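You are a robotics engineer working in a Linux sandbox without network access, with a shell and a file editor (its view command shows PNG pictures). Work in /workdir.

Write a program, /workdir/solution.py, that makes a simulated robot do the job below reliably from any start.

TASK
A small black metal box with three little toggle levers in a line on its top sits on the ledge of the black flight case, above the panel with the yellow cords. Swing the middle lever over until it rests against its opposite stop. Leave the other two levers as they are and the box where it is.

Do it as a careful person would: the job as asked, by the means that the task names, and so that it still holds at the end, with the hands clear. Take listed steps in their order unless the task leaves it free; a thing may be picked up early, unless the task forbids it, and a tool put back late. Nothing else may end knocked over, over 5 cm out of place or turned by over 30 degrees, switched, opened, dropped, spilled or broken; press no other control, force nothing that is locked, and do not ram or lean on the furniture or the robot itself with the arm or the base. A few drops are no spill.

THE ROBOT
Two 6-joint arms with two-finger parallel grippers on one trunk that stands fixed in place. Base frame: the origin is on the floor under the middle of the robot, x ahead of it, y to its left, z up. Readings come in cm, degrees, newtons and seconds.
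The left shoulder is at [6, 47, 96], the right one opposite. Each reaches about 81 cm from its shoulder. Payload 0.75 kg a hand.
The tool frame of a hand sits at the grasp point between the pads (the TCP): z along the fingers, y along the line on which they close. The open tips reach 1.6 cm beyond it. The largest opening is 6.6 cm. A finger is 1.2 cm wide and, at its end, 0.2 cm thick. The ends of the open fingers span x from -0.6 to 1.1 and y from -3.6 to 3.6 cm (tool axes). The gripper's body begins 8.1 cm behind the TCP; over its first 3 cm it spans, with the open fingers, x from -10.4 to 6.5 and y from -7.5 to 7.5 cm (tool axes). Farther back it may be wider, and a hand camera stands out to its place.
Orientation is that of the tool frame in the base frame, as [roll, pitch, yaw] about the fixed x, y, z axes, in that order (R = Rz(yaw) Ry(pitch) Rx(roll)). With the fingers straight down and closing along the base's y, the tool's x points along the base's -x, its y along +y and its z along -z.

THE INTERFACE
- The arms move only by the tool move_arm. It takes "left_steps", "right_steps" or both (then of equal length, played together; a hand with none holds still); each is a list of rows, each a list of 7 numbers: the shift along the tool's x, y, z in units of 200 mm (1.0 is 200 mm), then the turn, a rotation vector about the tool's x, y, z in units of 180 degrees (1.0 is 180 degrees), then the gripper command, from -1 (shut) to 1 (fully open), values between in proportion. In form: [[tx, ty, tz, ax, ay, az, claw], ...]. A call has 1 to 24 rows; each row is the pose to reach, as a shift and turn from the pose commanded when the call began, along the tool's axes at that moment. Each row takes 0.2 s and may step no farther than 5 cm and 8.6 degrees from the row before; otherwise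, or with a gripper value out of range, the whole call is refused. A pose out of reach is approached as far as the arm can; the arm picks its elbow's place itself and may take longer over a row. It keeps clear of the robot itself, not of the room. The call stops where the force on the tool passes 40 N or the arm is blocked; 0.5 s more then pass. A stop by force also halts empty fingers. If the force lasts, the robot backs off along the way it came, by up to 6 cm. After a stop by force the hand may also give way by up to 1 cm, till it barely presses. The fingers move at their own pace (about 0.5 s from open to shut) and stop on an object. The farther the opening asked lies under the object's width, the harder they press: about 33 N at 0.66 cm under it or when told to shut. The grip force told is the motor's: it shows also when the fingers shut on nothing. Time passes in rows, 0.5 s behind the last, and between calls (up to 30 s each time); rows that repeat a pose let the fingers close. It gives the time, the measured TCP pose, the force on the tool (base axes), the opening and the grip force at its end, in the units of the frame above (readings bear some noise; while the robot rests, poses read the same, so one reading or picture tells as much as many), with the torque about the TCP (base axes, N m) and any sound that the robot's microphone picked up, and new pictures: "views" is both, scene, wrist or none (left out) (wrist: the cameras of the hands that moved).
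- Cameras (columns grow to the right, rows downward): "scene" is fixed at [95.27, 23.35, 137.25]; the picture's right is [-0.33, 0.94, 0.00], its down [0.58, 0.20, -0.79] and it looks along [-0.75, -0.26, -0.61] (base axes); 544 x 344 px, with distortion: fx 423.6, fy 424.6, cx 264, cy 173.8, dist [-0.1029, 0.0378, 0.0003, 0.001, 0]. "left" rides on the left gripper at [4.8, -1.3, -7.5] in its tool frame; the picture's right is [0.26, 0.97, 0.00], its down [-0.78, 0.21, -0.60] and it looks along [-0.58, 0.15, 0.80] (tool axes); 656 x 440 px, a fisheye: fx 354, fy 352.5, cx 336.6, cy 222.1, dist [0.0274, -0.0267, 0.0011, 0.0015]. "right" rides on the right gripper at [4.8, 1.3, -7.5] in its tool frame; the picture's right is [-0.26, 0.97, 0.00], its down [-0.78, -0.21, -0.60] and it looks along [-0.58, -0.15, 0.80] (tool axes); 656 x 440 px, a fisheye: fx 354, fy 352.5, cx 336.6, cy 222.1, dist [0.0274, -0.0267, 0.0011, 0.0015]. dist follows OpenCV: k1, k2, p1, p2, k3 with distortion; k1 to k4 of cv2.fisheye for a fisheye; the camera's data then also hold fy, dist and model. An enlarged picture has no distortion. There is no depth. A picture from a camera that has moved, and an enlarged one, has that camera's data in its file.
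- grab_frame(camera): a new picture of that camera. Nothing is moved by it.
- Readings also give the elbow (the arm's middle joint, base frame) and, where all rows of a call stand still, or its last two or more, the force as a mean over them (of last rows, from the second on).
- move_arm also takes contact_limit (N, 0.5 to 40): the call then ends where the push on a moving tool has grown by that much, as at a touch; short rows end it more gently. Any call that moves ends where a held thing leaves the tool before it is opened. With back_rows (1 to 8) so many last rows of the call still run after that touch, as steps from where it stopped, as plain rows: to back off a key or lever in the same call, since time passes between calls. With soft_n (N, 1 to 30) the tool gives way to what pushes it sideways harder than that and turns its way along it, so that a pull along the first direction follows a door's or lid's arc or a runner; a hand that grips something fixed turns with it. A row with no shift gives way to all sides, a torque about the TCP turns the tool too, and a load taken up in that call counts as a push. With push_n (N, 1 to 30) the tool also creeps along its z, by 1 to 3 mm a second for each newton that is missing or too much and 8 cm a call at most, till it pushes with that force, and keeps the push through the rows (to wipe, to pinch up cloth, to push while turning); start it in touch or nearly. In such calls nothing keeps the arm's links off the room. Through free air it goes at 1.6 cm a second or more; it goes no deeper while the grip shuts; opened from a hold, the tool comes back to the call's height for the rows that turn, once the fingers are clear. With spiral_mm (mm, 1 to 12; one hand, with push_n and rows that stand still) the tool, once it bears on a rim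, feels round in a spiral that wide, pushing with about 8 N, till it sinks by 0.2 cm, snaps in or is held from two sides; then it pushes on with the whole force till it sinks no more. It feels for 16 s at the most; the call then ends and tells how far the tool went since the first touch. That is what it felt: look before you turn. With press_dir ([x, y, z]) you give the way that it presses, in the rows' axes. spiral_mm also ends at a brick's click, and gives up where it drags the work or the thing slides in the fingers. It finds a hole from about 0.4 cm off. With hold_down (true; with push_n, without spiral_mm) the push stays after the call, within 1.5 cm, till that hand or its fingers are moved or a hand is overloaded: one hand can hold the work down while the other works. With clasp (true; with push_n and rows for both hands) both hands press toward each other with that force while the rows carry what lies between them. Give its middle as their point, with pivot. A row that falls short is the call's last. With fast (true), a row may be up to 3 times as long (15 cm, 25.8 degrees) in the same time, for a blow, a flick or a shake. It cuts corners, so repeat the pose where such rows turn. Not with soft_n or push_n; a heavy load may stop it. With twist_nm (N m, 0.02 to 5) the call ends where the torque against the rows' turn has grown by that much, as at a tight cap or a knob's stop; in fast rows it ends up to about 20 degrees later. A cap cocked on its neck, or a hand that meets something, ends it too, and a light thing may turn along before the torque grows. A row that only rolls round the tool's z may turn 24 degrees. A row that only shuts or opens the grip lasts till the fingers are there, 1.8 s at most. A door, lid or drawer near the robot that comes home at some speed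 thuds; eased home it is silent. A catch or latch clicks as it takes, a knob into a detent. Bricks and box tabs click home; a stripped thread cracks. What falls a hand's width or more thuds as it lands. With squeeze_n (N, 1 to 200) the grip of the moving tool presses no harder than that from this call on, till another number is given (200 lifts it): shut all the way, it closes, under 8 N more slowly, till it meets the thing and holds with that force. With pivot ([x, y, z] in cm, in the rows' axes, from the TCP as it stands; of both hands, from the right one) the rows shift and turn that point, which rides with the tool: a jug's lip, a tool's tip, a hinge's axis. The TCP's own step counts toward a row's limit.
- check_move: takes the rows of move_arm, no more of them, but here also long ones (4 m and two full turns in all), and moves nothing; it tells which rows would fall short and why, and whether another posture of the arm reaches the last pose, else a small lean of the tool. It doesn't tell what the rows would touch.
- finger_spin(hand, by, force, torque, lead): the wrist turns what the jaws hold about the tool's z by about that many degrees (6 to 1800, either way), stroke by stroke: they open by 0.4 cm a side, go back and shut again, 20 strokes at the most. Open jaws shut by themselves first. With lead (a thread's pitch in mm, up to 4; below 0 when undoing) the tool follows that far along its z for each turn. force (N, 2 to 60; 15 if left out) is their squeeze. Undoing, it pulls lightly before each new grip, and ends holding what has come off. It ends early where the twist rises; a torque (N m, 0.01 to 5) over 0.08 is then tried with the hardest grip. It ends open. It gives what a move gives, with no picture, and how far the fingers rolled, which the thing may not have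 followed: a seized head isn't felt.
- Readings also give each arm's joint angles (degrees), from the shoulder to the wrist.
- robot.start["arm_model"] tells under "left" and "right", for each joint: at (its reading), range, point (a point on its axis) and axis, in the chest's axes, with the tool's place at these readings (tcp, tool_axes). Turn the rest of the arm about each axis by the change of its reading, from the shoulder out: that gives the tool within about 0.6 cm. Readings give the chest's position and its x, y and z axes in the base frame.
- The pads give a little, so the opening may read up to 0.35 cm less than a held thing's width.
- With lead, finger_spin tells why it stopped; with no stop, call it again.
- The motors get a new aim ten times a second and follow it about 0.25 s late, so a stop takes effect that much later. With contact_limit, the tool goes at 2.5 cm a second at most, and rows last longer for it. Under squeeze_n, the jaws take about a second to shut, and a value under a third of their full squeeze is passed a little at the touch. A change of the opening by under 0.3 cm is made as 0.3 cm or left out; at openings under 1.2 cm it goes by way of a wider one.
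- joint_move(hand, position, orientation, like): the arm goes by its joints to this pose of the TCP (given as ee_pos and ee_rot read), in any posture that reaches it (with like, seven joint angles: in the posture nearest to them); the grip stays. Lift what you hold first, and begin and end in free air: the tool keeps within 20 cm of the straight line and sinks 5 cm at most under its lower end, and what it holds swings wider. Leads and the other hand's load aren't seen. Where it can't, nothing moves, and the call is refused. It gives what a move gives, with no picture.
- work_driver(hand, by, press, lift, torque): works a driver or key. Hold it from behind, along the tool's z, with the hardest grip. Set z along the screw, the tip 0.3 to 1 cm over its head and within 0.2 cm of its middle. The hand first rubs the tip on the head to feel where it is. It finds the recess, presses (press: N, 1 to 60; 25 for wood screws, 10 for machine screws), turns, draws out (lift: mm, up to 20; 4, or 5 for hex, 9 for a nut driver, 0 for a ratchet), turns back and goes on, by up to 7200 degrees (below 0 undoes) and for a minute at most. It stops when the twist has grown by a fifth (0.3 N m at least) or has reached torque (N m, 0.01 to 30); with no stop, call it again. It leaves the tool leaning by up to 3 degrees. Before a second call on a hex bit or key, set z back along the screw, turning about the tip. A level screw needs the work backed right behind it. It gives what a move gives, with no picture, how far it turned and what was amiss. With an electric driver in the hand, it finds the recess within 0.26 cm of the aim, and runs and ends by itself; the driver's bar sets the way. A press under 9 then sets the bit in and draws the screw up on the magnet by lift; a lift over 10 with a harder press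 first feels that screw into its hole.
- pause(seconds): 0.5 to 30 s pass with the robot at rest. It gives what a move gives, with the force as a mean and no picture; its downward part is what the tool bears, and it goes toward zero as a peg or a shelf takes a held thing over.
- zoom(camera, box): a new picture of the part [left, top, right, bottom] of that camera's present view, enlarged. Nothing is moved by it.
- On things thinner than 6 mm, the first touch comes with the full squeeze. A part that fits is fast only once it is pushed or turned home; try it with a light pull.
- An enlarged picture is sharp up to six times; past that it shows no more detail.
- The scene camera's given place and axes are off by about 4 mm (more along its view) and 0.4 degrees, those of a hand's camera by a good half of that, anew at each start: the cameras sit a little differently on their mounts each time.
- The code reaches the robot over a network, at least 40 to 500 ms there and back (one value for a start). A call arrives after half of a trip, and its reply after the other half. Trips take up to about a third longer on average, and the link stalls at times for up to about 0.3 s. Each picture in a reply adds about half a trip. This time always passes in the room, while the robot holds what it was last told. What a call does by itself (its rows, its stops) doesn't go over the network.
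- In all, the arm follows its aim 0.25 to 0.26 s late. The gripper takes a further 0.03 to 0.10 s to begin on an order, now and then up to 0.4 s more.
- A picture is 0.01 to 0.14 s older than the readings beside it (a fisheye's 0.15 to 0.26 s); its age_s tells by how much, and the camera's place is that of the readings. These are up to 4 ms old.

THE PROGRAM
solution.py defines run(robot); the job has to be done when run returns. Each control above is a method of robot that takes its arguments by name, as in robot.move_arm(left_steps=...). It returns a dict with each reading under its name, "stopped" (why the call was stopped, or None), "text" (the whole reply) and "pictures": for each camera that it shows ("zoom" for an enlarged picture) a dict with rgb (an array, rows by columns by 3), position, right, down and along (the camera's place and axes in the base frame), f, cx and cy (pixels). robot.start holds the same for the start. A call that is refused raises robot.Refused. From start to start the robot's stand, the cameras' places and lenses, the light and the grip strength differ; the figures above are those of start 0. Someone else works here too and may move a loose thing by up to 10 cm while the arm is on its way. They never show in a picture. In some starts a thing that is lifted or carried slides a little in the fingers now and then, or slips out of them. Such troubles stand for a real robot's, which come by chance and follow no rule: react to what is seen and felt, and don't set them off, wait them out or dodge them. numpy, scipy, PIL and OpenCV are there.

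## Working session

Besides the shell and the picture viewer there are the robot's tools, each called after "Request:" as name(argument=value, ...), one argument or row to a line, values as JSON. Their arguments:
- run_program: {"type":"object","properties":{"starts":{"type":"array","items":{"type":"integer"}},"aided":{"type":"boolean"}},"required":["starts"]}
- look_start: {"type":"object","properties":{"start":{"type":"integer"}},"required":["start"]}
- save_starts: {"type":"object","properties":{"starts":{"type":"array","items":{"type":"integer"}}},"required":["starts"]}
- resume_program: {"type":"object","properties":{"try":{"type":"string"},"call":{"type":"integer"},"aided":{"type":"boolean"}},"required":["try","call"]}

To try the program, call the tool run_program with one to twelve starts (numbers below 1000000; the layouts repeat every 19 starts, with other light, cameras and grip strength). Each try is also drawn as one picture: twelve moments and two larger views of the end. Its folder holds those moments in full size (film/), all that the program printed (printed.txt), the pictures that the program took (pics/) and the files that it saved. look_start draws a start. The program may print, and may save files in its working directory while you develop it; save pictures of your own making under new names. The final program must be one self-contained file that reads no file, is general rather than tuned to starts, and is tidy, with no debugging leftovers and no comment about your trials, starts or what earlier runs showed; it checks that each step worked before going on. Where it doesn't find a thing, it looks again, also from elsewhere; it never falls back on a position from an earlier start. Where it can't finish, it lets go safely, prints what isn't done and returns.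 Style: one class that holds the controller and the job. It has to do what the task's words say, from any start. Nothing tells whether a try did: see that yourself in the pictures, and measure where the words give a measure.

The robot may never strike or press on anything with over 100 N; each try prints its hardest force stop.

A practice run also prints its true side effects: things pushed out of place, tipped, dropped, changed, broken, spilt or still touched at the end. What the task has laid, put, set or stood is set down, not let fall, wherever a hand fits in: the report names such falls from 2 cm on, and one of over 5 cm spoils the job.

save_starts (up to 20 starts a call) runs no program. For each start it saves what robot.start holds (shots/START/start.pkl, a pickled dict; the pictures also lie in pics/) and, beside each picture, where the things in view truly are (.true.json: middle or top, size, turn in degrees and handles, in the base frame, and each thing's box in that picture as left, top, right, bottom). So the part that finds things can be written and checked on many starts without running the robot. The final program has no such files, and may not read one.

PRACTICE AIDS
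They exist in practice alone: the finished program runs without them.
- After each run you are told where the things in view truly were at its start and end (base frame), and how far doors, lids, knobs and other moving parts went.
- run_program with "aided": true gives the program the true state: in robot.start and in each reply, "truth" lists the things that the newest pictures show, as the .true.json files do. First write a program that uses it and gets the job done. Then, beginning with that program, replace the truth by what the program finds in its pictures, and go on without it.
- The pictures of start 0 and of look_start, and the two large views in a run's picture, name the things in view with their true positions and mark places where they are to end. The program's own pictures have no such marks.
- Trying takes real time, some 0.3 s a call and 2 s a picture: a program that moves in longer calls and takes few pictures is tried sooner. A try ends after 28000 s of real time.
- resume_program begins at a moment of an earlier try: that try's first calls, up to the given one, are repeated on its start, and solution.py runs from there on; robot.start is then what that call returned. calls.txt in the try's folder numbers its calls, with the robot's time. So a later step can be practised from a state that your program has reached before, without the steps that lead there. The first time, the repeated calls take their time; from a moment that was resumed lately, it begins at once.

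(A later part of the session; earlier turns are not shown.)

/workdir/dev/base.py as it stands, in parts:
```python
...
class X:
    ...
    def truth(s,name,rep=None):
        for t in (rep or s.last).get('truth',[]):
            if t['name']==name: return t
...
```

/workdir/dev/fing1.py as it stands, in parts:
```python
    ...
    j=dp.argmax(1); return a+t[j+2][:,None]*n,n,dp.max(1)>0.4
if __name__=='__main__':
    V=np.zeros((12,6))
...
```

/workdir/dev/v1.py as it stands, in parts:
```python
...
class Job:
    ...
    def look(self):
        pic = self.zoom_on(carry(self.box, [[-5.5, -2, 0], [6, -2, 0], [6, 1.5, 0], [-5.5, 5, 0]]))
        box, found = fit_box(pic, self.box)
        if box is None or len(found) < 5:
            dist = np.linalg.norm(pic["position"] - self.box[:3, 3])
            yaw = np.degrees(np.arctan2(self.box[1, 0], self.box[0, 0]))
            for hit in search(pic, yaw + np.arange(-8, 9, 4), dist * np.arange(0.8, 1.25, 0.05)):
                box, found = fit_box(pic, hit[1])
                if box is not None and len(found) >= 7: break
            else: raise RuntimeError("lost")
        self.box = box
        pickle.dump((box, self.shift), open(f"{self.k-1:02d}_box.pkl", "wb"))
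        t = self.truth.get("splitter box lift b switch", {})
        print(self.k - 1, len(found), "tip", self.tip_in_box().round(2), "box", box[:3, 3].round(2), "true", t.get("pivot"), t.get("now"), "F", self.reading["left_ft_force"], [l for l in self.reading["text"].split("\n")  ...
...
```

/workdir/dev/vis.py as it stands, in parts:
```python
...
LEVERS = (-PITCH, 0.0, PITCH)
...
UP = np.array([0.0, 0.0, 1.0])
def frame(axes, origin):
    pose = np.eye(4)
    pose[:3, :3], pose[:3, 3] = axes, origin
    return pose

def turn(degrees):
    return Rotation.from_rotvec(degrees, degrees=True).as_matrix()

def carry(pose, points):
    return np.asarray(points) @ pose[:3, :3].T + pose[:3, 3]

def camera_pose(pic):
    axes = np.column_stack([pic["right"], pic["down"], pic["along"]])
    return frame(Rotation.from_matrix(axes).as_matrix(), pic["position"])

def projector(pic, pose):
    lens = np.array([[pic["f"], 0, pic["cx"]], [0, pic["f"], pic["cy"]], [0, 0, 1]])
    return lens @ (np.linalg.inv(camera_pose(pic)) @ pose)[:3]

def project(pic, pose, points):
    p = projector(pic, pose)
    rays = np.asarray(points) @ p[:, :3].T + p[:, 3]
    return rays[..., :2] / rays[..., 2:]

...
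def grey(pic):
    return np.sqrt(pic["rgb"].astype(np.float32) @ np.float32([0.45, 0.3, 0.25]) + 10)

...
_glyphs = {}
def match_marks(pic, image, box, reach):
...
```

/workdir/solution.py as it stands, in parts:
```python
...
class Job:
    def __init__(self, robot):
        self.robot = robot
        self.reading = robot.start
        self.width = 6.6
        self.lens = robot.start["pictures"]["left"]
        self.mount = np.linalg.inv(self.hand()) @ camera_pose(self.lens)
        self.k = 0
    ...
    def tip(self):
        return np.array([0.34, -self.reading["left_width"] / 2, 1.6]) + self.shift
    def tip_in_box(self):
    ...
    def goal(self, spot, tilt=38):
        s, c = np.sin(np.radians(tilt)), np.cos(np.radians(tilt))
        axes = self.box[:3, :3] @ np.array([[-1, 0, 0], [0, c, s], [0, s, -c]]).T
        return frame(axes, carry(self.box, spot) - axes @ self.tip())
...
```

View /workdir/pics/m.png

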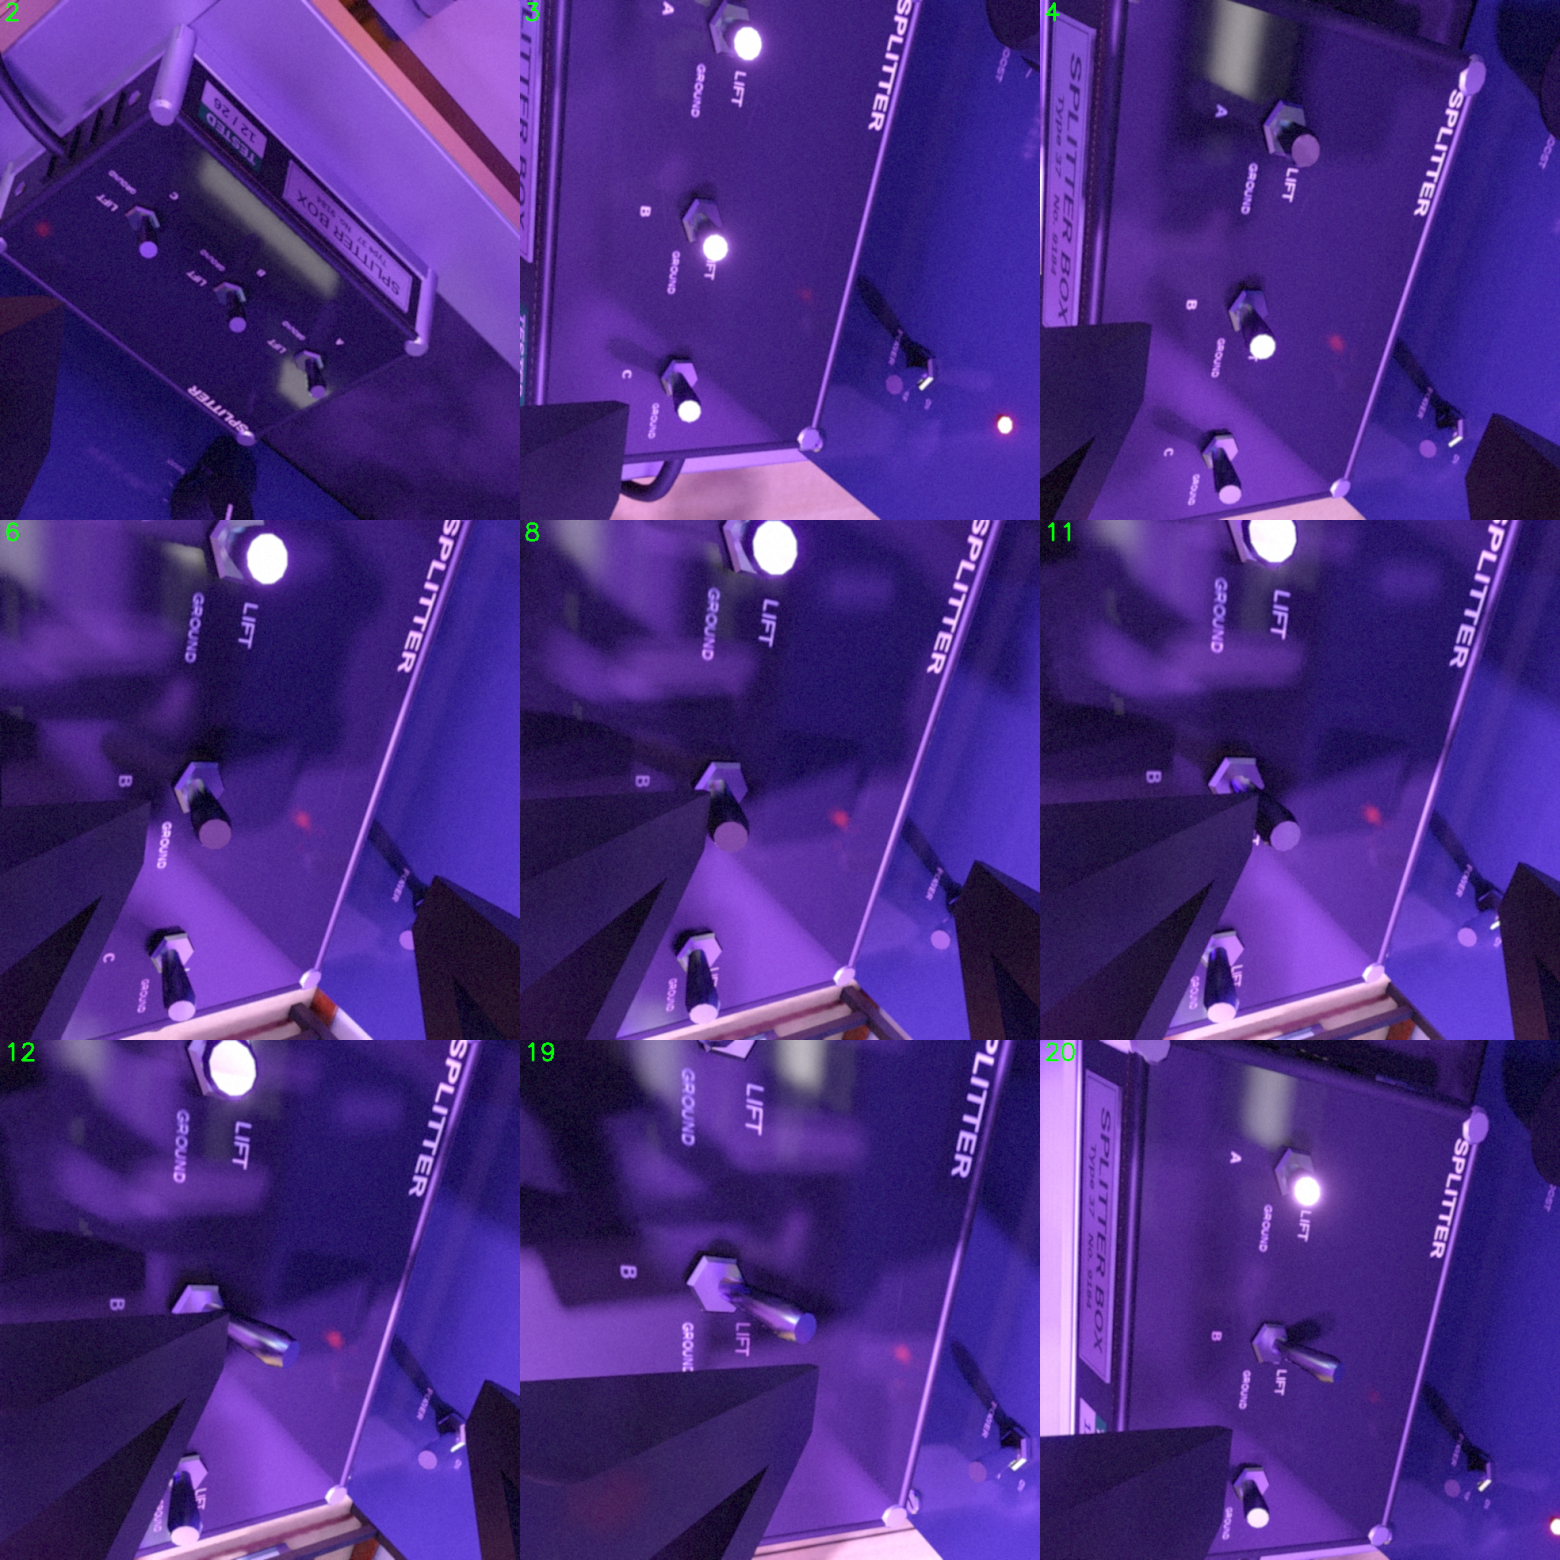

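View /workdir/runs/006_start0/film.png

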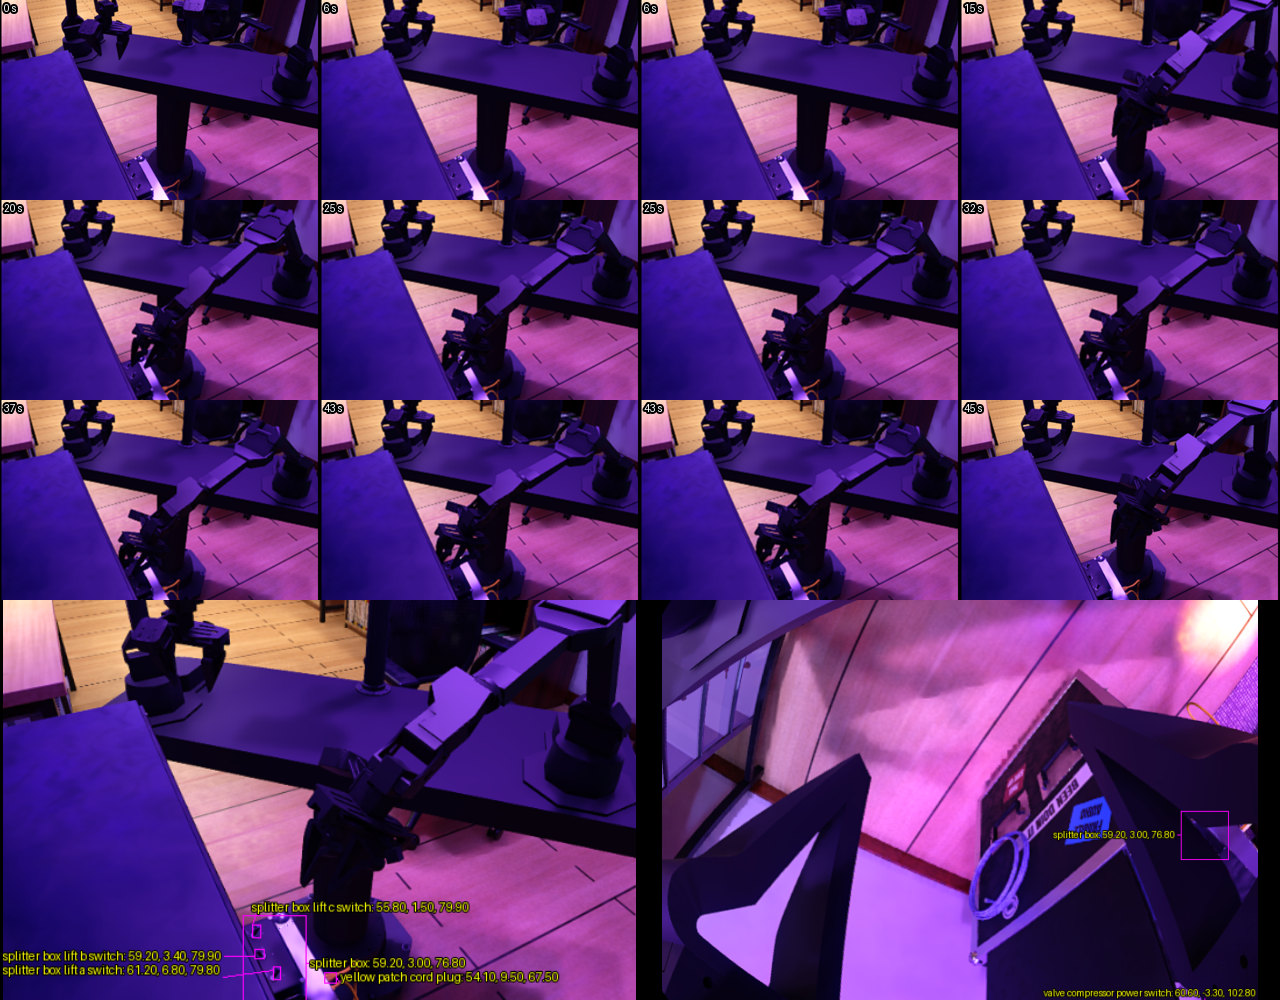

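```bash
cd /workdir; cat > dev/lean.py <<'E'
import sys,pickle,glob; sys.path.insert(0,'dev')
from vis import *
from scipy.ndimage import map_coordinates
np.set_printoptions(precision=2,suppress=True,linewidth=220)
def outline(pic,box,x,lean,P):
    x0,L,rc,s1,r1,s2,r2=P
    lever=box@frame(turn([-lean,0,0]),[x+x0,0,0])
    eye=carry(np.linalg.inv(lever),pic['position'])
    side=np.cross(UP,eye); side/=np.linalg.norm(side)
    th=np.linspace(0,2*np.pi,25)
    lines=[np.c_[rc*np.cos(th),rc*np.sin(th),np.full(25,L)]]+[np.linspace(s1*UP+sg*r1*side,s2*UP+sg*r2*side,13) for sg in(-1,1)]
    px=[project(pic,lever,l) for l in lines]
    mid=np.vstack([(p[1:]+p[:-1])/2 for p in px]); t=np.vstack([np.diff(p,axis=0) for p in px])
    return mid,t/np.linalg.norm(t,axis=1,keepdims=True)
def field(pic,box,sig=0.025):
    s=max(1.0,sig*pic['f']/np.linalg.norm(pic['position']-box[:3,3]))
    im=cv2.GaussianBlur(np.sqrt(pic['rgb'].astype(np.float32)+10),(0,0),s)
    gy,gx=np.gradient(im,axis=(0,1))
    e=(gx**2+gy**2).sum(2)
    return np.stack([(gx**2-gy**2).sum(2),2*(gx*gy).sum(2)])/(e+6*np.median(e))
def score(pic,box,F,x,lean,P,parts=False):
    m,t=outline(pic,box,x,lean,P)
    a,b=[map_coordinates(f,m.T[::-1],order=1) for f in F]
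    v=-(a*(t[:,0]**2-t[:,1]**2)+b*2*t[:,0]*t[:,1])
    return v if parts else v.mean()
P0=np.array([0.05,2.17,0.268,0.7,0.22,1.75,0.33])
def load(dirs):
    D=[]
    for d in dirs:
        for f in sorted(glob.glob(d+'/*_box.pkl')):
            r=pickle.load(open(f.replace('_box',''),'rb')); box,_=pickle.load(open(f,'rb'))
            now=r['truth'].get('splitter box lift b switch',{}).get('now')
            D.append((f,r['pic'],box,field(r['pic'],box),now))
    return D
if __name__=='__main__':
    from scipy.optimize import minimize
    D=load(sys.argv[1:])
    def cost(P): return -sum(score(p,b,F,0,now-22,P)+score(p,b,F,-3.8,-22,P)+score(p,b,F,3.8,-22,P) for f,p,b,F,now in D)
    def full(v): return np.array([v[0],v[1],v[2],0.8,v[3],1.75,v[4]])
    s=minimize(lambda v:cost(full(v)),[.05,2.17,.268,.22,.33],method='Nelder-Mead'); P=full(s.x); print(P.round(3).tolist(),s.fun,cost(P0))
    A=np.arange(-30,31,1.)
    for f,p,b,F,now in D:
        out=[]
        for x in LEVERS:
            sc=np.array([score(p,b,F,x,a,P) for a in A]); out.append('%5.0f %.2f (%.2f %.2f)'%(A[sc.argmax()],sc.max(),sc[8],sc[52]))
        print(f[-10:-8],'%5.1f'%(now-22),' | '.join(out))
E
python dev/lean.py runs/006_start0
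```

```text
[0.052, 2.17, 0.256, 0.8, 0.232, 1.75, 0.321] -33.710458225284185 -32.721517269768086
02 -22.0   -23 0.70 (0.57 -0.06) |   -23 0.67 (0.62 0.00) |   -23 0.67 (0.63 0.03)
03 -22.0   -22 0.69 (0.69 -0.05) |   -22 0.64 (0.64 0.00) |   -23 0.95 (0.94 0.01)
04 -22.0   -23 0.76 (0.68 -0.02) |   -23 0.87 (0.76 0.03) |   -23 0.97 (0.96 0.01)
05 -22.0   -23 0.68 (0.63 -0.05) |   -23 0.88 (0.76 -0.01) |   -23 0.97 (0.97 0.02)
06 -22.0   -22 0.73 (0.73 -0.04) |   -23 0.87 (0.83 -0.04) |   -23 0.92 (0.87 0.00)
07 -22.0   -22 0.82 (0.82 -0.02) |   -23 0.79 (0.75 0.01) |   -23 0.85 (0.78 0.01)
08 -22.0   -22 0.67 (0.67 -0.04) |   -23 0.79 (0.72 -0.03) |   -23 0.82 (0.73 -0.02)
09 -19.8   -23 0.55 (0.54 -0.02) |   -21 0.70 (0.45 -0.02) |   -23 0.82 (0.73 -0.03)
10 -12.1   -23 0.49 (0.49 -0.04) |   -13 0.72 (-0.13 -0.04) |   -23 0.80 (0.68 -0.00)
11  -3.0   -23 0.44 (0.43 0.01) |    -3 0.69 (0.02 -0.05) |   -23 0.79 (0.70 0.00)
12  21.9   -22 0.52 (0.52 -0.02) |    23 0.56 (0.01 0.51) |   -23 0.78 (0.71 0.01)
13  21.9   -22 0.44 (0.44 -0.01) |    23 0.51 (-0.01 0.47) |   -23 0.78 (0.72 -0.01)
14  21.9   -23 0.49 (0.47 0.04) |    23 0.57 (-0.00 0.54) |   -23 0.90 (0.81 -0.04)
15  21.9   -23 0.33 (0.30 -0.05) |    23 0.47 (-0.02 0.45) |   -23 0.70 (0.63 0.00)
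16  21.9   -22 0.25 (0.25 -0.10) |    22 0.39 (-0.03 0.39) |   -23 0.58 (0.49 0.01)
17  22.0   -22 0.21 (0.21 -0.12) |    22 0.35 (-0.00 0.35) |   -23 0.62 (0.53 0.04)
18  22.0   -22 0.23 (0.23 -0.07) |    23 0.36 (-0.00 0.36) |   -23 0.60 (0.53 0.02)
19  22.0     7 0.06 (-0.02 0.04) |    23 0.59 (-0.14 0.50) |   -18 0.04 (-0.05 -0.10)
20  22.0   -23 0.82 (0.78 -0.09) |    23 0.54 (-0.09 0.54) |   -23 0.94 (0.92 0.02)
```

```bash
cd /workdir; cat > dev/split.py <<'E'
import sys,pickle,glob; sys.path.insert(0,'dev')
import vis
from vis import *
from scipy.optimize import minimize
fits=[(p,b) for _,p,b,_ in pickle.load(open('dev/fits.pkl','rb'))]
for k in (2,4,5,20):
    fits.append((pickle.load(open(f'runs/006_start0/{k:02d}.pkl','rb'))['pic'],pickle.load(open(f'runs/006_start0/{k:02d}_box.pkl','rb'))[0]))
G=[grey(p) for p,b in fits]
for word,x0,w0 in (('SPLI',-4.62,1.25),('TTER',-3.15,1.5)):
    best=[]
    for w in w0+np.arange(-.15,.16,.04):
      for h in (.38,.41,.44):
        vis.MARKS=((word,x0,4.682,w,h),); vis._glyphs.clear()
        sc=[];xy=[]
        for (p,b),g in zip(fits,G):
            _,s,px=vis.match_marks(p,g,b,0.25)[0]
            H=projector(p,b)[:,[0,1,3]]; q=np.linalg.solve(H,[*px,1]); sc.append(s); xy.append(q[:2]/q[2])
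        sc=np.array(sc); xy=np.array(xy); best.append((np.median(sc),round(w,2),h,np.median(xy[sc>.6],0).round(3),np.std(xy[sc>.6],0).round(3),sc.round(2)))
    best.sort(key=lambda b:-b[0]); print(word,*best[0]); print(best[1][:4])
E
python dev/split.py 2>&1 | grep -v -i warn
```

```text
SPLI 0.7677289545536041 1.26 0.41 [-4.558  4.684] [0.004 0.002] [0.72 0.68 0.81 0.26 0.7  0.77 0.78 0.76 0.79 0.77 0.76 0.78 0.78 0.8
 0.67 0.8  0.14 0.67 0.77 0.75 0.7  0.8  0.79 0.82]
(np.float64(0.7675392627716064), np.float64(1.22), 0.41, array([-4.553,  4.683]))
TTER 0.8266170024871826 1.51 0.41 [-3.143  4.68 ] [0.003 0.008] [0.07 0.06 0.83 0.85 0.84 0.82 0.85 0.8  0.83 0.82 0.82 0.83 0.81 0.83
 0.72 0.84 0.73 0.51 0.83 0.84 0.8  0.84 0.85 0.85]
(np.float64(0.8178637623786926), np.float64(1.47), 0.41, array([-3.142,  4.68 ]))
```

```bash
cd /workdir; cat > dev/main.py <<'E'
"""Swings the middle toggle lever of the splitter box over to its opposite stop.

The left hand's camera does the measuring: the words printed on the box's top give the box's pose, the outline
of the fingers gives the fingertip's place, and the outline of each lever gives its lean. One fingertip pushes
the middle lever just past upright, from where it snaps to its stop.

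Lengths are in cm, angles in degrees, and poses are 4 x 4 matrices. The box's frame has its origin at the foot
of the middle lever, x along the line of levers, y toward the box's back and z up.
"""
from functools import lru_cache

import cv2
import numpy as np
from scipy.ndimage import map_coordinates
from scipy.optimize import least_squares
from scipy.spatial.transform import Rotation

UP = np.array([0.0, 0.0, 1.0])

# The print on the box's top: word, middle x, middle y, width, height.
LEVER_MARKS = (
    ("A", -3.8, -1.444, 0.22, 0.25), ("GROUND", -2.5, -0.505, 1.0, 0.195), ("LIFT", -2.68, 0.505, 0.66, 0.285),
    ("B", 0.0, -1.444, 0.22, 0.25), ("GROUND", 1.3, -0.505, 1.0, 0.195), ("LIFT", 1.095, 0.505, 0.66, 0.285),
    ("C", 3.8, -1.444, 0.22, 0.25), ("GROUND", 5.1, -0.505, 1.0, 0.195), ("LIFT", 4.893, 0.505, 0.66, 0.285))
TITLE_MARKS = (("SPLI", -4.558, 4.682, 1.26, 0.41), ("TTER", -3.143, 4.682, 1.51, 0.41))

# The levers: their x, their lean at a stop, and (height, radius) of their neck, belly and cap.
LEVER_XS = (-3.75, 0.05, 3.85)
LEVER_STOP = 22.5
LEVER_NECK, LEVER_BELLY, LEVER_CAP = (0.8, 0.23), (1.75, 0.32), (2.17, 0.26)
FRONT, UNCLEAR, BACK = -1, 0, 1

# The hand: corners of a finger's outline in the tool frame, with y counted from the finger's inner face.
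FINGER = np.array([[1.13, 0.86, 0.1], [0.83, 0.205, 1.6], [0.83, 0.0, 1.6], [-0.15, 0.0, 1.6], [-0.935, 0.21, -0.65]])
FULL_OPENING, PUSH_OPENING = 6.6, 4.4
RIGHT_SHOULDER = np.array([6.0, -47.0])

# Parts of the hand camera's picture. The far one is centred between the fingers, WINDOW_ANGLE off their line.
FAR_WINDOW, NEAR_WINDOW = [230, 15, 430, 215], [190, 0, 530, 340]
WINDOW_ANGLE = 19

# Places of the pushing fingertip in the box's frame; those of the approach with the miss allowed at each.
# The approach runs forward throughout, since the soft arm sags when it turns back toward its shoulder.
SURVEY_SPOTS = ((-3.0, -11.0, 10.5), (-3.0, -9.5, 9.0), (-2.0, -12.0, 9.0), (-4.0, -9.0, 11.0), (-2.5, -10.0, 10.0))
APPROACH = (((-1.8, -8.0, 7.5), 4.0), ((-0.5, -5.5, 5.0), 1.5), ((0.0, -3.6, 3.0), 0.9),
            ((0.05, -2.4, 2.0), 0.6), ((0.05, -1.5, 1.6), 0.4))
PUSH_HEIGHT, PUSH_STEP, PUSH_END = 1.55, 0.25, -0.2
HAND_TILT = 45
TRIES = 5


def frame(axes, origin):
    pose = np.eye(4)
    pose[:3, :3], pose[:3, 3] = axes, origin
    return pose


def turn(vector):
    return Rotation.from_rotvec(vector, degrees=True).as_matrix()


def shifted(pose, shift):
    return frame(pose[:3, :3], pose[:3, 3] + shift)


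def carry(pose, points):
    return np.asarray(points) @ pose[:3, :3].T + pose[:3, 3]


def gap(pose, other):
    return np.linalg.norm(pose[:3, 3] - other[:3, 3])


def camera_pose(pic):
    axes = np.column_stack([pic["right"], pic["down"], pic["along"]])
    return frame(Rotation.from_matrix(axes).as_matrix(), pic["position"])


def projector(pic, pose):
    """The 3 x 4 matrix that takes points of a pose's frame into an enlarged picture."""
    lens = np.array([[pic["f"], 0, pic["cx"]], [0, pic["f"], pic["cy"]], [0, 0, 1]])
    return lens @ (np.linalg.inv(camera_pose(pic)) @ pose)[:3]


def project(pic, pose, points):
    rays = carry(projector(pic, pose), points)
    return rays[..., :2] / rays[..., 2:]


def pixels_per_cm(pic, pose):
    return pic["f"] / gap(camera_pose(pic), pose)


def blur(image, sigma):
    return cv2.GaussianBlur(image, (0, 0), sigma)


def grey(pic):
    """Brightness on a scale where the grain is about even."""
    return np.sqrt(pic["rgb"].astype(np.float32) @ np.float32([0.45, 0.3, 0.25]) + 10)


def flatten(pic, image, pose, middle, size, scale):
    """The image redrawn on the plane z = 0 of a pose, round the point middle, at scale pixels a cm."""
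    left, top = middle[0] - (size[0] - 1) / 2 / scale, middle[1] + (size[1] - 1) / 2 / scale
    grid = np.array([[1 / scale, 0, left], [0, -1 / scale, top], [0, 0, 0], [0, 0, 1]])
    return cv2.warpPerspective(image, projector(pic, pose) @ grid, size,
                               flags=cv2.WARP_INVERSE_MAP | cv2.INTER_LINEAR, borderMode=cv2.BORDER_REPLICATE)


def cord_directions(pic):
    """Bearing and dip of the two largest thin yellow things in a fisheye picture."""
    red, green, blue = blur(pic["rgb"].astype(np.float32), 1).transpose(2, 0, 1)
    yellow = ((red + green) / 2 - blue) / (red + 20)
    thin = cv2.morphologyEx(yellow, cv2.MORPH_TOPHAT, np.ones((21, 21))) > 0.25
    cord = thin & (yellow > 0.1) & (red > 110) & (green > 0.4 * red) & (green < 0.85 * red)
    count, labels, _, middles = cv2.connectedComponentsWithStats(cv2.dilate(np.uint8(cord), np.ones((15, 15))))
    sizes = np.bincount(labels[cord], minlength=count)
    directions = []
    for label in np.argsort(-sizes[1:])[:2] + 1:
        right, down = np.degrees((middles[label] - [pic["cx"], pic["cy"]]) / pic["f"])
        x, y, z = camera_pose(pic)[:3, :3] @ turn([-down, right, 0]) @ UP
        directions.append(np.degrees([np.arctan2(y, x), np.arcsin(-z)]))
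    return directions


@lru_cache(maxsize=None)
def draw_word(word, width, height, scale):
    """A word of that size in white on black, with a margin."""
    sheet = np.zeros((200, 1000), np.uint8)
    cv2.putText(sheet, word, (20, 150), cv2.FONT_HERSHEY_SIMPLEX, 5, 255, 20, cv2.LINE_AA)
    x, y, w, h = cv2.boundingRect(sheet)
    fine = (2 * round(2 * width * scale), 2 * round(2 * height * scale))
    size = (round((width + 0.3) * scale), round((height + 0.24) * scale))
    ink = cv2.resize(sheet[y:y + h, x:x + w], fine, interpolation=cv2.INTER_AREA)
    margin = (4 * np.array(size[::-1]) - ink.shape) // 2
    return cv2.resize(np.pad(ink, np.c_[margin, margin]).astype(np.float32), size, interpolation=cv2.INTER_AREA)


def match_mark(pic, image, box, mark, reach, scale=50):
    """The pixel where a mark is seen, within reach of where the box's pose puts it, or None."""
    word, x, y, width, height = mark
    glyph = blur(draw_word(word, width, height, scale), 0.9 * scale / pixels_per_cm(pic, box))
    slack = round(reach * scale)
    patch = flatten(pic, image, box, (x, y), (glyph.shape[1] + 2 * slack, glyph.shape[0] + 2 * slack), scale)
    likeness = cv2.matchTemplate(blur(patch, 0.6), glyph, cv2.TM_CCOEFF_NORMED)
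    _, best, _, (col, row) = cv2.minMaxLoc(likeness[1:-1, 1:-1])
    if best < 0.55:
        return None
    before, after = likeness[[row + 1, row], [col, col + 1]], likeness[[row + 1, row + 2], [col + 2, col + 1]]
    fraction = np.clip((after - before) / np.maximum(2 * (2 * best - before - after), 1e-6), -1, 1)
    right, down = (np.array([col, row]) + 1 + fraction - slack) / scale
    return project(pic, box, (x + right, y - down, 0))


def fit_box(pic, guess, least):
    """The box's pose near a guess, or None unless that many marks agree on it, part of the title among them."""
    image, box = grey(pic), guess
    unit = 0.015 * pixels_per_cm(pic, guess)
    for reach in (0.45, 0.25, 0.1):
        seen = {mark: match_mark(pic, image, box, mark, reach) for mark in LEVER_MARKS + TITLE_MARKS}
        marks = [mark for mark in seen if seen[mark] is not None]
        if len(marks) < 4:
            return None
        points, pixels = np.array([(*mark[1:3], 0) for mark in marks]), np.array([seen[mark] for mark in marks])

        def misfit(change):
            misses = project(pic, guess @ frame(turn(change[:3]), change[3:]), points) - pixels
            return np.r_[misses.ravel() / unit, change[:3] / 6]

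        fit = least_squares(misfit, least_squares(misfit, np.zeros(6), loss="soft_l1").x, loss="cauchy")
        box = guess @ frame(turn(fit.x[:3]), fit.x[3:])
    agreeing = {mark for mark, miss in zip(marks, fit.fun[:-3].reshape(-1, 2)) if np.hypot(*miss) < 4}
    return box if len(agreeing) >= least and agreeing & set(TITLE_MARKS) else None


def search_box(pic, yaws, drops, scale=10):
    """The box's pose, or None; it is sought level, at these yaws and this far below the camera."""
    def small_spots(image, per_cm):
        return blur(image, 0.11 * per_cm) - blur(image, 0.3 * per_cm)

    xs, ys = np.arange(-6 * scale, 6 * scale + 1) / scale, np.arange(2 * scale, -2 * scale - 1, -1) / scale
    pattern = sum(np.outer(np.clip((h / 2 - abs(ys - y)) * scale + 0.5, 0, 1),
                           np.clip((w / 2 - abs(xs - x)) * scale + 0.5, 0, 1)) for _, x, y, w, h in LEVER_MARKS)
    pattern = small_spots(np.float32(pattern), scale)
    image, camera = grey(pic), camera_pose(pic)
    ray = camera[:3, :3] @ [(image.shape[1] / 2 - pic["cx"]) / pic["f"], (len(image) / 2 - pic["cy"]) / pic["f"], 1]
    hits = []
    for drop in drops:
        level = frame(np.eye(3), camera[:3, 3] - ray * drop / ray[2])
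        per_cm = pixels_per_cm(pic, level)
        spots = small_spots(image, per_cm)
        spots = np.pad((spots / np.sqrt(blur(spots ** 2, 0.4 * per_cm) + 0.06 ** 2))[1:-1, 1:-1], 1)
        side = int(1.3 * scale * len(image) / per_cm) + len(xs)
        for yaw in yaws:
            plane = level @ frame(turn(yaw * UP), np.zeros(3))
            likeness = cv2.matchTemplate(flatten(pic, spots, plane, (0, 0), (side, side), scale), pattern, cv2.TM_CCORR)
            _, best, _, (col, row) = cv2.minMaxLoc(likeness)
            spot = np.array([col + (len(xs) - side) / 2, -row - (len(ys) - side) / 2, 0]) / scale
            hits.append((best, plane @ frame(np.eye(3), spot)))
    hits.sort(key=lambda hit: -hit[0])
    for _, guess in hits[:12]:
        box = fit_box(pic, guess, least=7)
        if box is not None:
            return box
    return None


def read_levers(pic, box):
    """For each lever the stop at which its outline is seen: FRONT, BACK or UNCLEAR."""
    image = blur(np.sqrt(pic["rgb"].astype(np.float32) + 10), max(1.0, 0.025 * pixels_per_cm(pic, box)))
    down, right = np.gradient(image, axis=(0, 1))
    energy = (right ** 2 + down ** 2).sum(2)
    edges = ((right + 1j * down) ** 2).sum(2) / (energy + 6 * np.median(energy))

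    def evidence(x, lean):
        lever = box @ frame(turn([-lean, 0, 0]), [x, 0, 0])
        flank = np.cross(UP, carry(np.linalg.inv(lever), pic["position"]))
        flank /= np.linalg.norm(flank)
        angles = np.linspace(0, 2 * np.pi, 25)
        lines = [LEVER_CAP[0] * UP + LEVER_CAP[1] * np.c_[np.cos(angles), np.sin(angles), 0 * angles]]
        lines += [np.linspace(*(height * UP + sign * radius * flank for height, radius in (LEVER_NECK, LEVER_BELLY)), 13)
                  for sign in (-1, 1)]
        lines = [project(pic, lever, line) for line in lines]
        middles = np.vstack([(line[1:] + line[:-1]) / 2 for line in lines])
        heading = np.angle(np.vstack([np.diff(line, axis=0) for line in lines]) @ [1, 1j])
        return -np.mean(map_coordinates(edges, middles.T[::-1], order=1) * np.exp(-2j * heading)).real

    sides = []
    for x in LEVER_XS:
        front, back = (max(evidence(x, side * LEVER_STOP + slack) for slack in (-1, 0, 1)) for side in (FRONT, BACK))
        sides.append(int(np.sign(back - front)) if abs(back - front) > 0.2 and max(back, front) > 0.25 else UNCLEAR)
    return np.array(sides)


def finger_edges(pic, hand, opening):
    """Points on the three outline edges of both fingers, in the tool frame, and their outward normals in pic."""
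    points, along = [], []
    for side in (-1, 1):
        corners = (FINGER + [0, opening / 2, 0]) * [1, side, 1]
        for start, end in (corners[0:2], corners[2:4], corners[3:5]):
            points.append(np.linspace(start, end, 14)[1:-1])
            along.append(np.tile(side * (start - end), (12, 1)))
    points, along = np.vstack(points), np.vstack(along)
    tangents = project(pic, hand, points + 0.01 * along) - project(pic, hand, points)
    return points, tangents[:, ::-1] * [1, -1] / np.linalg.norm(tangents, axis=1, keepdims=True)


def fit_fingers(pic, hand, opening):
    """How far the dark fingers are seen off their read place, in the tool frame, or None if they don't stand out."""
    points, normals = finger_edges(pic, hand, opening)
    image = blur(grey(pic), 1.0)
    down, right = np.gradient(blur(image, 2.0))
    across, deep = np.arange(-1.1, 1.11, 0.04), np.arange(-1.75, 1.76, 0.125)
    shifts = np.stack(np.meshgrid(across, across, deep), -1).reshape(-1, 3) @ camera_pose(pic)[:3, :3].T @ hand[:3, :3]
    cols, rows = np.clip(project(pic, hand, points[:, None] + shifts).round().astype(int), 0, len(image) - 1).T
    shift = shifts[np.tanh(3 * (right[rows, cols] * normals[:, 0] + down[rows, cols] * normals[:, 1])).sum(1).argmax()]
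    for reach in (8, 4):
        scans = project(pic, hand, points + shift) + np.arange(-reach, reach + 0.1, 0.25)[:, None, None] * normals
        profiles = map_coordinates(image, [scans[..., 1], scans[..., 0]], order=1, mode="nearest")
        rise = profiles[4:] - profiles[:-4]
        seen, clear = scans[rise.argmax(0) + 2, np.arange(len(points))], rise.max(0) > 0.3

        def misfit(trial):
            return ((project(pic, hand, points + trial) - seen) * normals).sum(1)

        shift = least_squares(lambda trial: misfit(trial) * clear, shift, loss="cauchy").x
    shares = (clear & (abs(misfit(shift)) < 2.5)).reshape(6, -1).mean(1)
    return shift if shares.min() > 0.3 and shares.mean() > 0.7 else None


class LeverJob:
    """Drives the arms and carries the job through. A step that fails raises RuntimeError."""

    def __init__(self, robot):
        self.robot = robot
        self.reading = robot.start
        self.home = self.hand()
        self.mount = np.linalg.inv(self.home) @ camera_pose(robot.start["pictures"]["left"])
        self.opening = FULL_OPENING
        self.finger_shift = np.zeros(3)
        self.box = None
        self.sides = None
        self.box_shift = 0.0

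    def hand(self, arm="left"):
        axes = Rotation.from_euler("xyz", self.reading[arm + "_ee_rot"], degrees=True).as_matrix()
        return frame(axes, self.reading[arm + "_ee_pos"])

    def fingertip(self):
        """The middle of the pushing finger's end, in the tool frame."""
        return FINGER[2:4].mean(0) - [0, self.opening / 2, 0] + self.finger_shift

    def tip_spot(self):
        """The same point in the box's frame."""
        return carry(np.linalg.inv(self.box) @ self.hand(), self.fingertip())

    def move(self, goal, arm="left", pace=3.0):
        """Moves a hand straight by what lies between its read pose and the goal, at pace cm a row."""
        change = np.linalg.inv(self.hand(arm)) @ goal
        shift, spin = change[:3, 3], Rotation.from_matrix(change[:3, :3]).as_rotvec(degrees=True)
        count = min(int(np.ceil(max(1, np.linalg.norm(shift) / pace, np.linalg.norm(spin) / 7))), 22)
        claw = 2 * self.opening / FULL_OPENING - 1 if arm == "left" else 1.0
        parts = np.minimum(np.arange(1, count + 3) / count, 1)
        rows = np.c_[np.outer(parts, shift / 200 * 10), np.outer(parts, spin / 180), np.full(len(parts), claw)]
        self.reading = self.robot.move_arm(**{arm + "_steps": rows.tolist()})
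        if self.reading["stopped"]:
            raise RuntimeError(f"the {arm} arm was stopped: {self.reading['stopped']}")

    def move_tip(self, spot, pace=3.0):
        """Brings the fingertip to a spot of the box's frame, the hand leaning back and the other finger high."""
        sin, cos = np.sin(np.radians(HAND_TILT)), np.cos(np.radians(HAND_TILT))
        axes = self.box[:3, :3] @ np.column_stack([(-1, 0, 0), (0, cos, sin), (0, sin, -cos)])
        self.opening = PUSH_OPENING
        self.move(frame(axes, carry(self.box, spot) - axes @ self.fingertip()), pace=pace)

    def aim(self, bearing, dip):
        """Turns the hand about its camera till that looks this way between the fingers."""
        axes = turn([0, 0, bearing]) @ turn([0, dip + WINDOW_ANGLE + 90, 0])
        self.move(frame(axes, (self.hand() @ self.mount)[:3, 3] - axes @ self.mount[:3, 3]))

    def zoom(self, window):
        return self.robot.zoom(camera="left", box=window)["pictures"]["zoom"]

    def look(self):
        """Measures the box and its levers anew from close by; False when it isn't about where it was."""
        pic = self.zoom(NEAR_WINDOW)
        box = fit_box(pic, self.box, least=4)
        if box is None:
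            yaw = np.degrees(np.arctan2(self.box[1, 0], self.box[0, 0]))
            drop = pic["position"][2] - self.box[2, 3]
            box = search_box(pic, yaw + np.arange(-24, 25, 4), drop * np.geomspace(0.75, 1.3, 12))
        if box is None:
            return False
        self.box, self.sides = box, read_levers(pic, box)
        return True

    def make_room(self):
        """Draws the idle right hand toward its shoulder."""
        hand = self.hand("right")
        way = np.r_[RIGHT_SHOULDER - hand[:2, 3], 0]
        self.move(shifted(hand, 12 * way / np.linalg.norm(way)), arm="right")

    def measure_fingers(self):
        """Finds the fingers' true place before the camera, with the floor behind them."""
        self.opening = PUSH_OPENING
        for bearing, dip in ((0, 80), (25, 80), (50, 70), (0, 90), (-25, 85), (30, 55), (60, 55)):
            self.aim(bearing, dip)
            shift = fit_fingers(self.zoom(NEAR_WINDOW), self.hand(), self.reading["left_width"])
            if shift is not None:
                self.finger_shift = shift
                return
        raise RuntimeError("the fingertips could not be made out")

    def find_box(self):
        """Looks for the box above each yellow cord, then all round, and so again from other places."""
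        self.opening = FULL_OPENING
        fan = [(bearing, dip) for dip in (50, 32, 68) for bearing in (-20, 0, -40, 20, -60)]
        for offset in ((0, 0, 0), (2, 10, 0), (2, -6, -5)):
            self.move(shifted(self.home, offset))
            cords = cord_directions(self.robot.grab_frame(camera="left")["pictures"]["left"])
            for bearing, dip in [(b, d - 15) for b, d in cords if abs(b) < 75 and d > 40] + fan:
                self.aim(bearing, dip)
                self.box = search_box(self.zoom(FAR_WINDOW), bearing + np.arange(-160, -19, 4), np.geomspace(16, 60, 24))
                if self.box is not None:
                    return
        raise RuntimeError("the box was not found")

    def survey(self):
        """Stands the hand clear above the box and returns the stop at which each lever rests."""
        sides = np.full(3, UNCLEAR)
        for spot in SURVEY_SPOTS:
            if self.box is None:
                self.find_box()
            self.move_tip(spot)
            if not self.look():
                self.box = None
                continue
            sides = np.where(self.sides == UNCLEAR, sides, self.sides)
            if UNCLEAR not in sides:
                return sides
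        raise RuntimeError("the levers could not be made out")

    def approach(self):
        """Brings the fingertip down in front of the middle lever, checking hand and box at each stage."""
        for spot, allowed in APPROACH:
            self.move_tip(spot, pace=spot[2] / 3)
            if not self.look():
                raise RuntimeError("the box is no longer seen where it was")
            if np.linalg.norm(self.tip_spot() - spot) > allowed:
                raise RuntimeError("the fingertip is off its way to the lever")

    def push(self):
        """Pushes the lever in short steps till it snaps over, and never as far as its other stop."""
        place = self.box
        for _ in range(14):
            self.move_tip((LEVER_XS[1], self.tip_spot()[1] + PUSH_STEP, PUSH_HEIGHT))
            if not self.look():
                raise RuntimeError("the box is no longer seen where it was")
            if gap(self.box, place) > 0.4:
                self.box_shift += gap(self.box, place)
                raise RuntimeError("the box slides")
            if self.sides[1] == BACK or "click" in self.reading.get("heard", ""):
                return
            if self.tip_spot()[1] > PUSH_END:
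                break
        raise RuntimeError("the lever was not seen to go over")

    def lift_clear(self):
        """Raises a hand that is low over the box, so that it can go back without sagging onto a lever."""
        for _ in range(3):
            if self.box is None or self.tip_spot()[2] > 4.5:
                return
            self.move(shifted(self.hand(), 7 * UP), pace=1.5)

    def swing(self):
        """One try at the lever, which ends with the hand lifted."""
        try:
            self.approach()
            self.push()
        except RuntimeError as trouble:
            print(f"Backing off: {trouble}.")
        self.lift_clear()

    def do_job(self):
        self.make_room()
        self.measure_fingers()
        before = self.survey()
        if before[1] == BACK:
            raise RuntimeError("the middle lever leans to the box's back, where the finger can't get behind it")
        for _ in range(TRIES):
            self.swing()
            after = self.survey()
            if after[1] == BACK:
                break
        else:
            raise RuntimeError("the middle lever has not gone over")
        if (after != before)[[0, 2]].any():
            raise RuntimeError("the middle lever is over, but another one has changed too")
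        if self.box_shift > 1:
            raise RuntimeError(f"the middle lever is over, but the box has slid by {self.box_shift:.1f} cm")

    def run(self):
        try:
            self.do_job()
            print("Done: the middle lever rests at its opposite stop and the other two are as they were.")
        except (RuntimeError, self.robot.Refused) as trouble:
            print(f"Not done: {trouble}.")
            with suppress(RuntimeError, self.robot.Refused):
                self.lift_clear()


def run(robot):
    LeverJob(robot).run()
E
sed -i 's/^from functools import lru_cache/from contextlib import suppress\nfrom functools import lru_cache/; s|shift / 200 \* 10|shift / 20|' dev/main.py
cat > dev/debug.py <<'E'


import pickle, time
class Dbg(LeverJob):
    k = 0; fmax = 0; log = None
    def say(self, *a):
        with open("log.txt", "a") as f: print(*a, file=f)
    def move(self, goal, arm="left", pace=3.0):
        try: super().move(goal, arm, pace)
        finally:
            F = np.linalg.norm(self.reading[arm + "_ft_force"]); self.fmax = max(self.fmax, F)
            self.say("  move", arm, "err", (self.hand(arm)[:3, 3] - goal[:3, 3]).round(2), "F %.0f" % F, self.reading["stopped"], self.reading.get("heard"), self.reading[arm + "_joint angles"])
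    def zoom(self, window):
        rep = self.robot.zoom(camera="left", box=window)
        self.truth = {t["name"]: t for t in rep.get("truth", [])}
        pickle.dump(dict(pic=rep["pictures"]["zoom"], reading={k: v for k, v in self.reading.items() if k not in ("pictures",)}, truth=self.truth), open(f"{self.k:02d}.pkl", "wb")); self.k += 1
        self.say("zoom", self.k - 1, window, "clock", self.reading["clock"])
        return rep["pictures"]["zoom"]
    def look(self):
        ok = super().look()
        t = self.truth.get("splitter box lift b switch", {})
        if ok: pickle.dump((self.box, self.finger_shift), open(f"{self.k-1:02d}_box.pkl", "wb"))
        self.say("look", ok, "tip", self.tip_spot().round(2), "box", self.box[:3, 3].round(2), "sides", self.sides, "true", t.get("pivot"), t.get("now"))
        return ok
    def measure_fingers(self):
        super().measure_fingers(); self.say("fingers", self.finger_shift.round(2))
    def find_box(self):
        super().find_box(); self.say("found", self.box[:3, 3].round(1))
def run(robot):
    j = Dbg(robot); j.run(); print("pics", j.k, "Fmax %.0f" % j.fmax)
E
cat dev/main.py dev/debug.py > solution.py
cat > dev/t2.py <<'E'
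import sys,pickle,time,glob; sys.path.insert(0,'dev')
from main import *
np.set_printoptions(precision=2,suppress=True,linewidth=200)
def hand(st): return frame(Rotation.from_euler('xyz',st['left_ee_rot'],degrees=True).as_matrix(),st['left_ee_pos'])
print(turn([0,71+WINDOW_ANGLE+90,0]).round(2))
for s in range(12):
    rep=pickle.load(open(f'runs/005_start{s}/01_f.pkl','rb')); t=time.time()
    print(s,fit_fingers(rep['pictures']['zoom'],hand(rep['state']),rep['state']['left_width']),round(time.time()-t,2),np.array(cord_directions(pickle.load(open(f'shots/{s}/start.pkl','rb'))['pictures']['left'])).ravel())
r=pickle.load(open('runs/006_start0/02.pkl','rb')); t=time.time()
b=search_box(r['pic'],-15+np.arange(-160,-19,4),np.geomspace(16,60,24)); print(b,time.time()-t)
for k in range(2,21):
    r=pickle.load(open(f'runs/006_start0/{k:02d}.pkl','rb')); b0=pickle.load(open(f'runs/006_start0/{k:02d}_box.pkl','rb'))[0]; t=time.time()
    b=fit_box(r['pic'],shifted(b0,[.2,-.1,.2]),4); print(k,b[:3,3]-b0[:3,3],read_levers(r['pic'],b),round(time.time()-t,2))
E
python dev/t2.py
```

```text
[[-1.  0.  0.]
 [ 0.  1.  0.]
 [-0.  0. -1.]]
0 [ 0.4  -0.45 -0.31] 0.57 [ 1.64 60.87 20.24 47.07]
1 [-0.48 -0.07  0.64] 0.27 [-13.11  72.58  20.19  55.53]
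2 [0.07 0.01 0.31] 0.25 [-17.24  69.53  13.15  56.11]
3 [ 0.12  0.04 -0.48] 0.25 [-14.04  65.36  12.64  53.12]
4 [-0.06 -0.06  0.32] 0.25 [-25.57  72.51  16.57  57.92]
5 [ 0.07 -0.13 -0.12] 0.26 [  8.23  54.85 -36.15  68.41]
6 [-0.11  0.17 -0.06] 0.25 [ 1.07 64.72 21.55 48.89]
7 [ 0.08 -0.09 -0.18] 0.25 [-9.55 70.97 21.84 52.95]
8 [0.07 0.2  0.22] 0.52 [-21.81  70.56  10.74  55.37]
9 [-0.5   0.01  0.56] 0.25 [-8.8  63.26 14.   50.74]
10 None 0.26 [-54.74  71.58   8.4   62.64]
11 [-0.36 -0.06  0.18] 0.26 [-4.04 63.95 18.71 50.94]
[[-0.72  0.7  -0.01 58.39]
 [-0.7  -0.72  0.02  2.6 ]
 [ 0.    0.02  1.   79.58]
 [ 0.    0.    0.    1.  ]] 2.2430665493011475
2 [-0.  0.  0.] [-1 -1 -1] 0.09
3 [ 0. -0. -0.] [-1 -1 -1] 0.09
4 [ 0. -0. -0.] [-1 -1 -1] 0.09
5 [ 0. -0. -0.] [-1 -1 -1] 0.09
6 [ 0. -0. -0.] [-1 -1 -1] 0.1
7 [-0.  0.  0.] [-1 -1 -1] 0.09
8 [-0.  0.  0.] [-1 -1 -1] 0.09
9 [-0. -0. -0.] [-1 -1 -1] 0.1
10 [-0. -0. -0.] [-1  0 -1] 0.09
11 [ 0. -0. -0.] [-1  0 -1] 0.09
12 [-0.  0. -0.] [-1  1 -1] 0.1
13 [-0.  0. -0.] [-1  1 -1] 0.1
14 [-0.  0. -0.] [-1  1 -1] 0.09
15 [-0. -0. -0.] [-1  1 -1] 0.09
16 [-0. -0. -0.] [-1  1 -1] 0.1
17 [-0. -0. -0.] [ 0  1 -1] 0.09
18 [-0.  0.  0.] [ 0  1 -1] 0.09
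19 [-0. -0. -0.] [0 1 0] 0.1
20 [-0.  0.  0.] [-1  1 -1] 0.11
```

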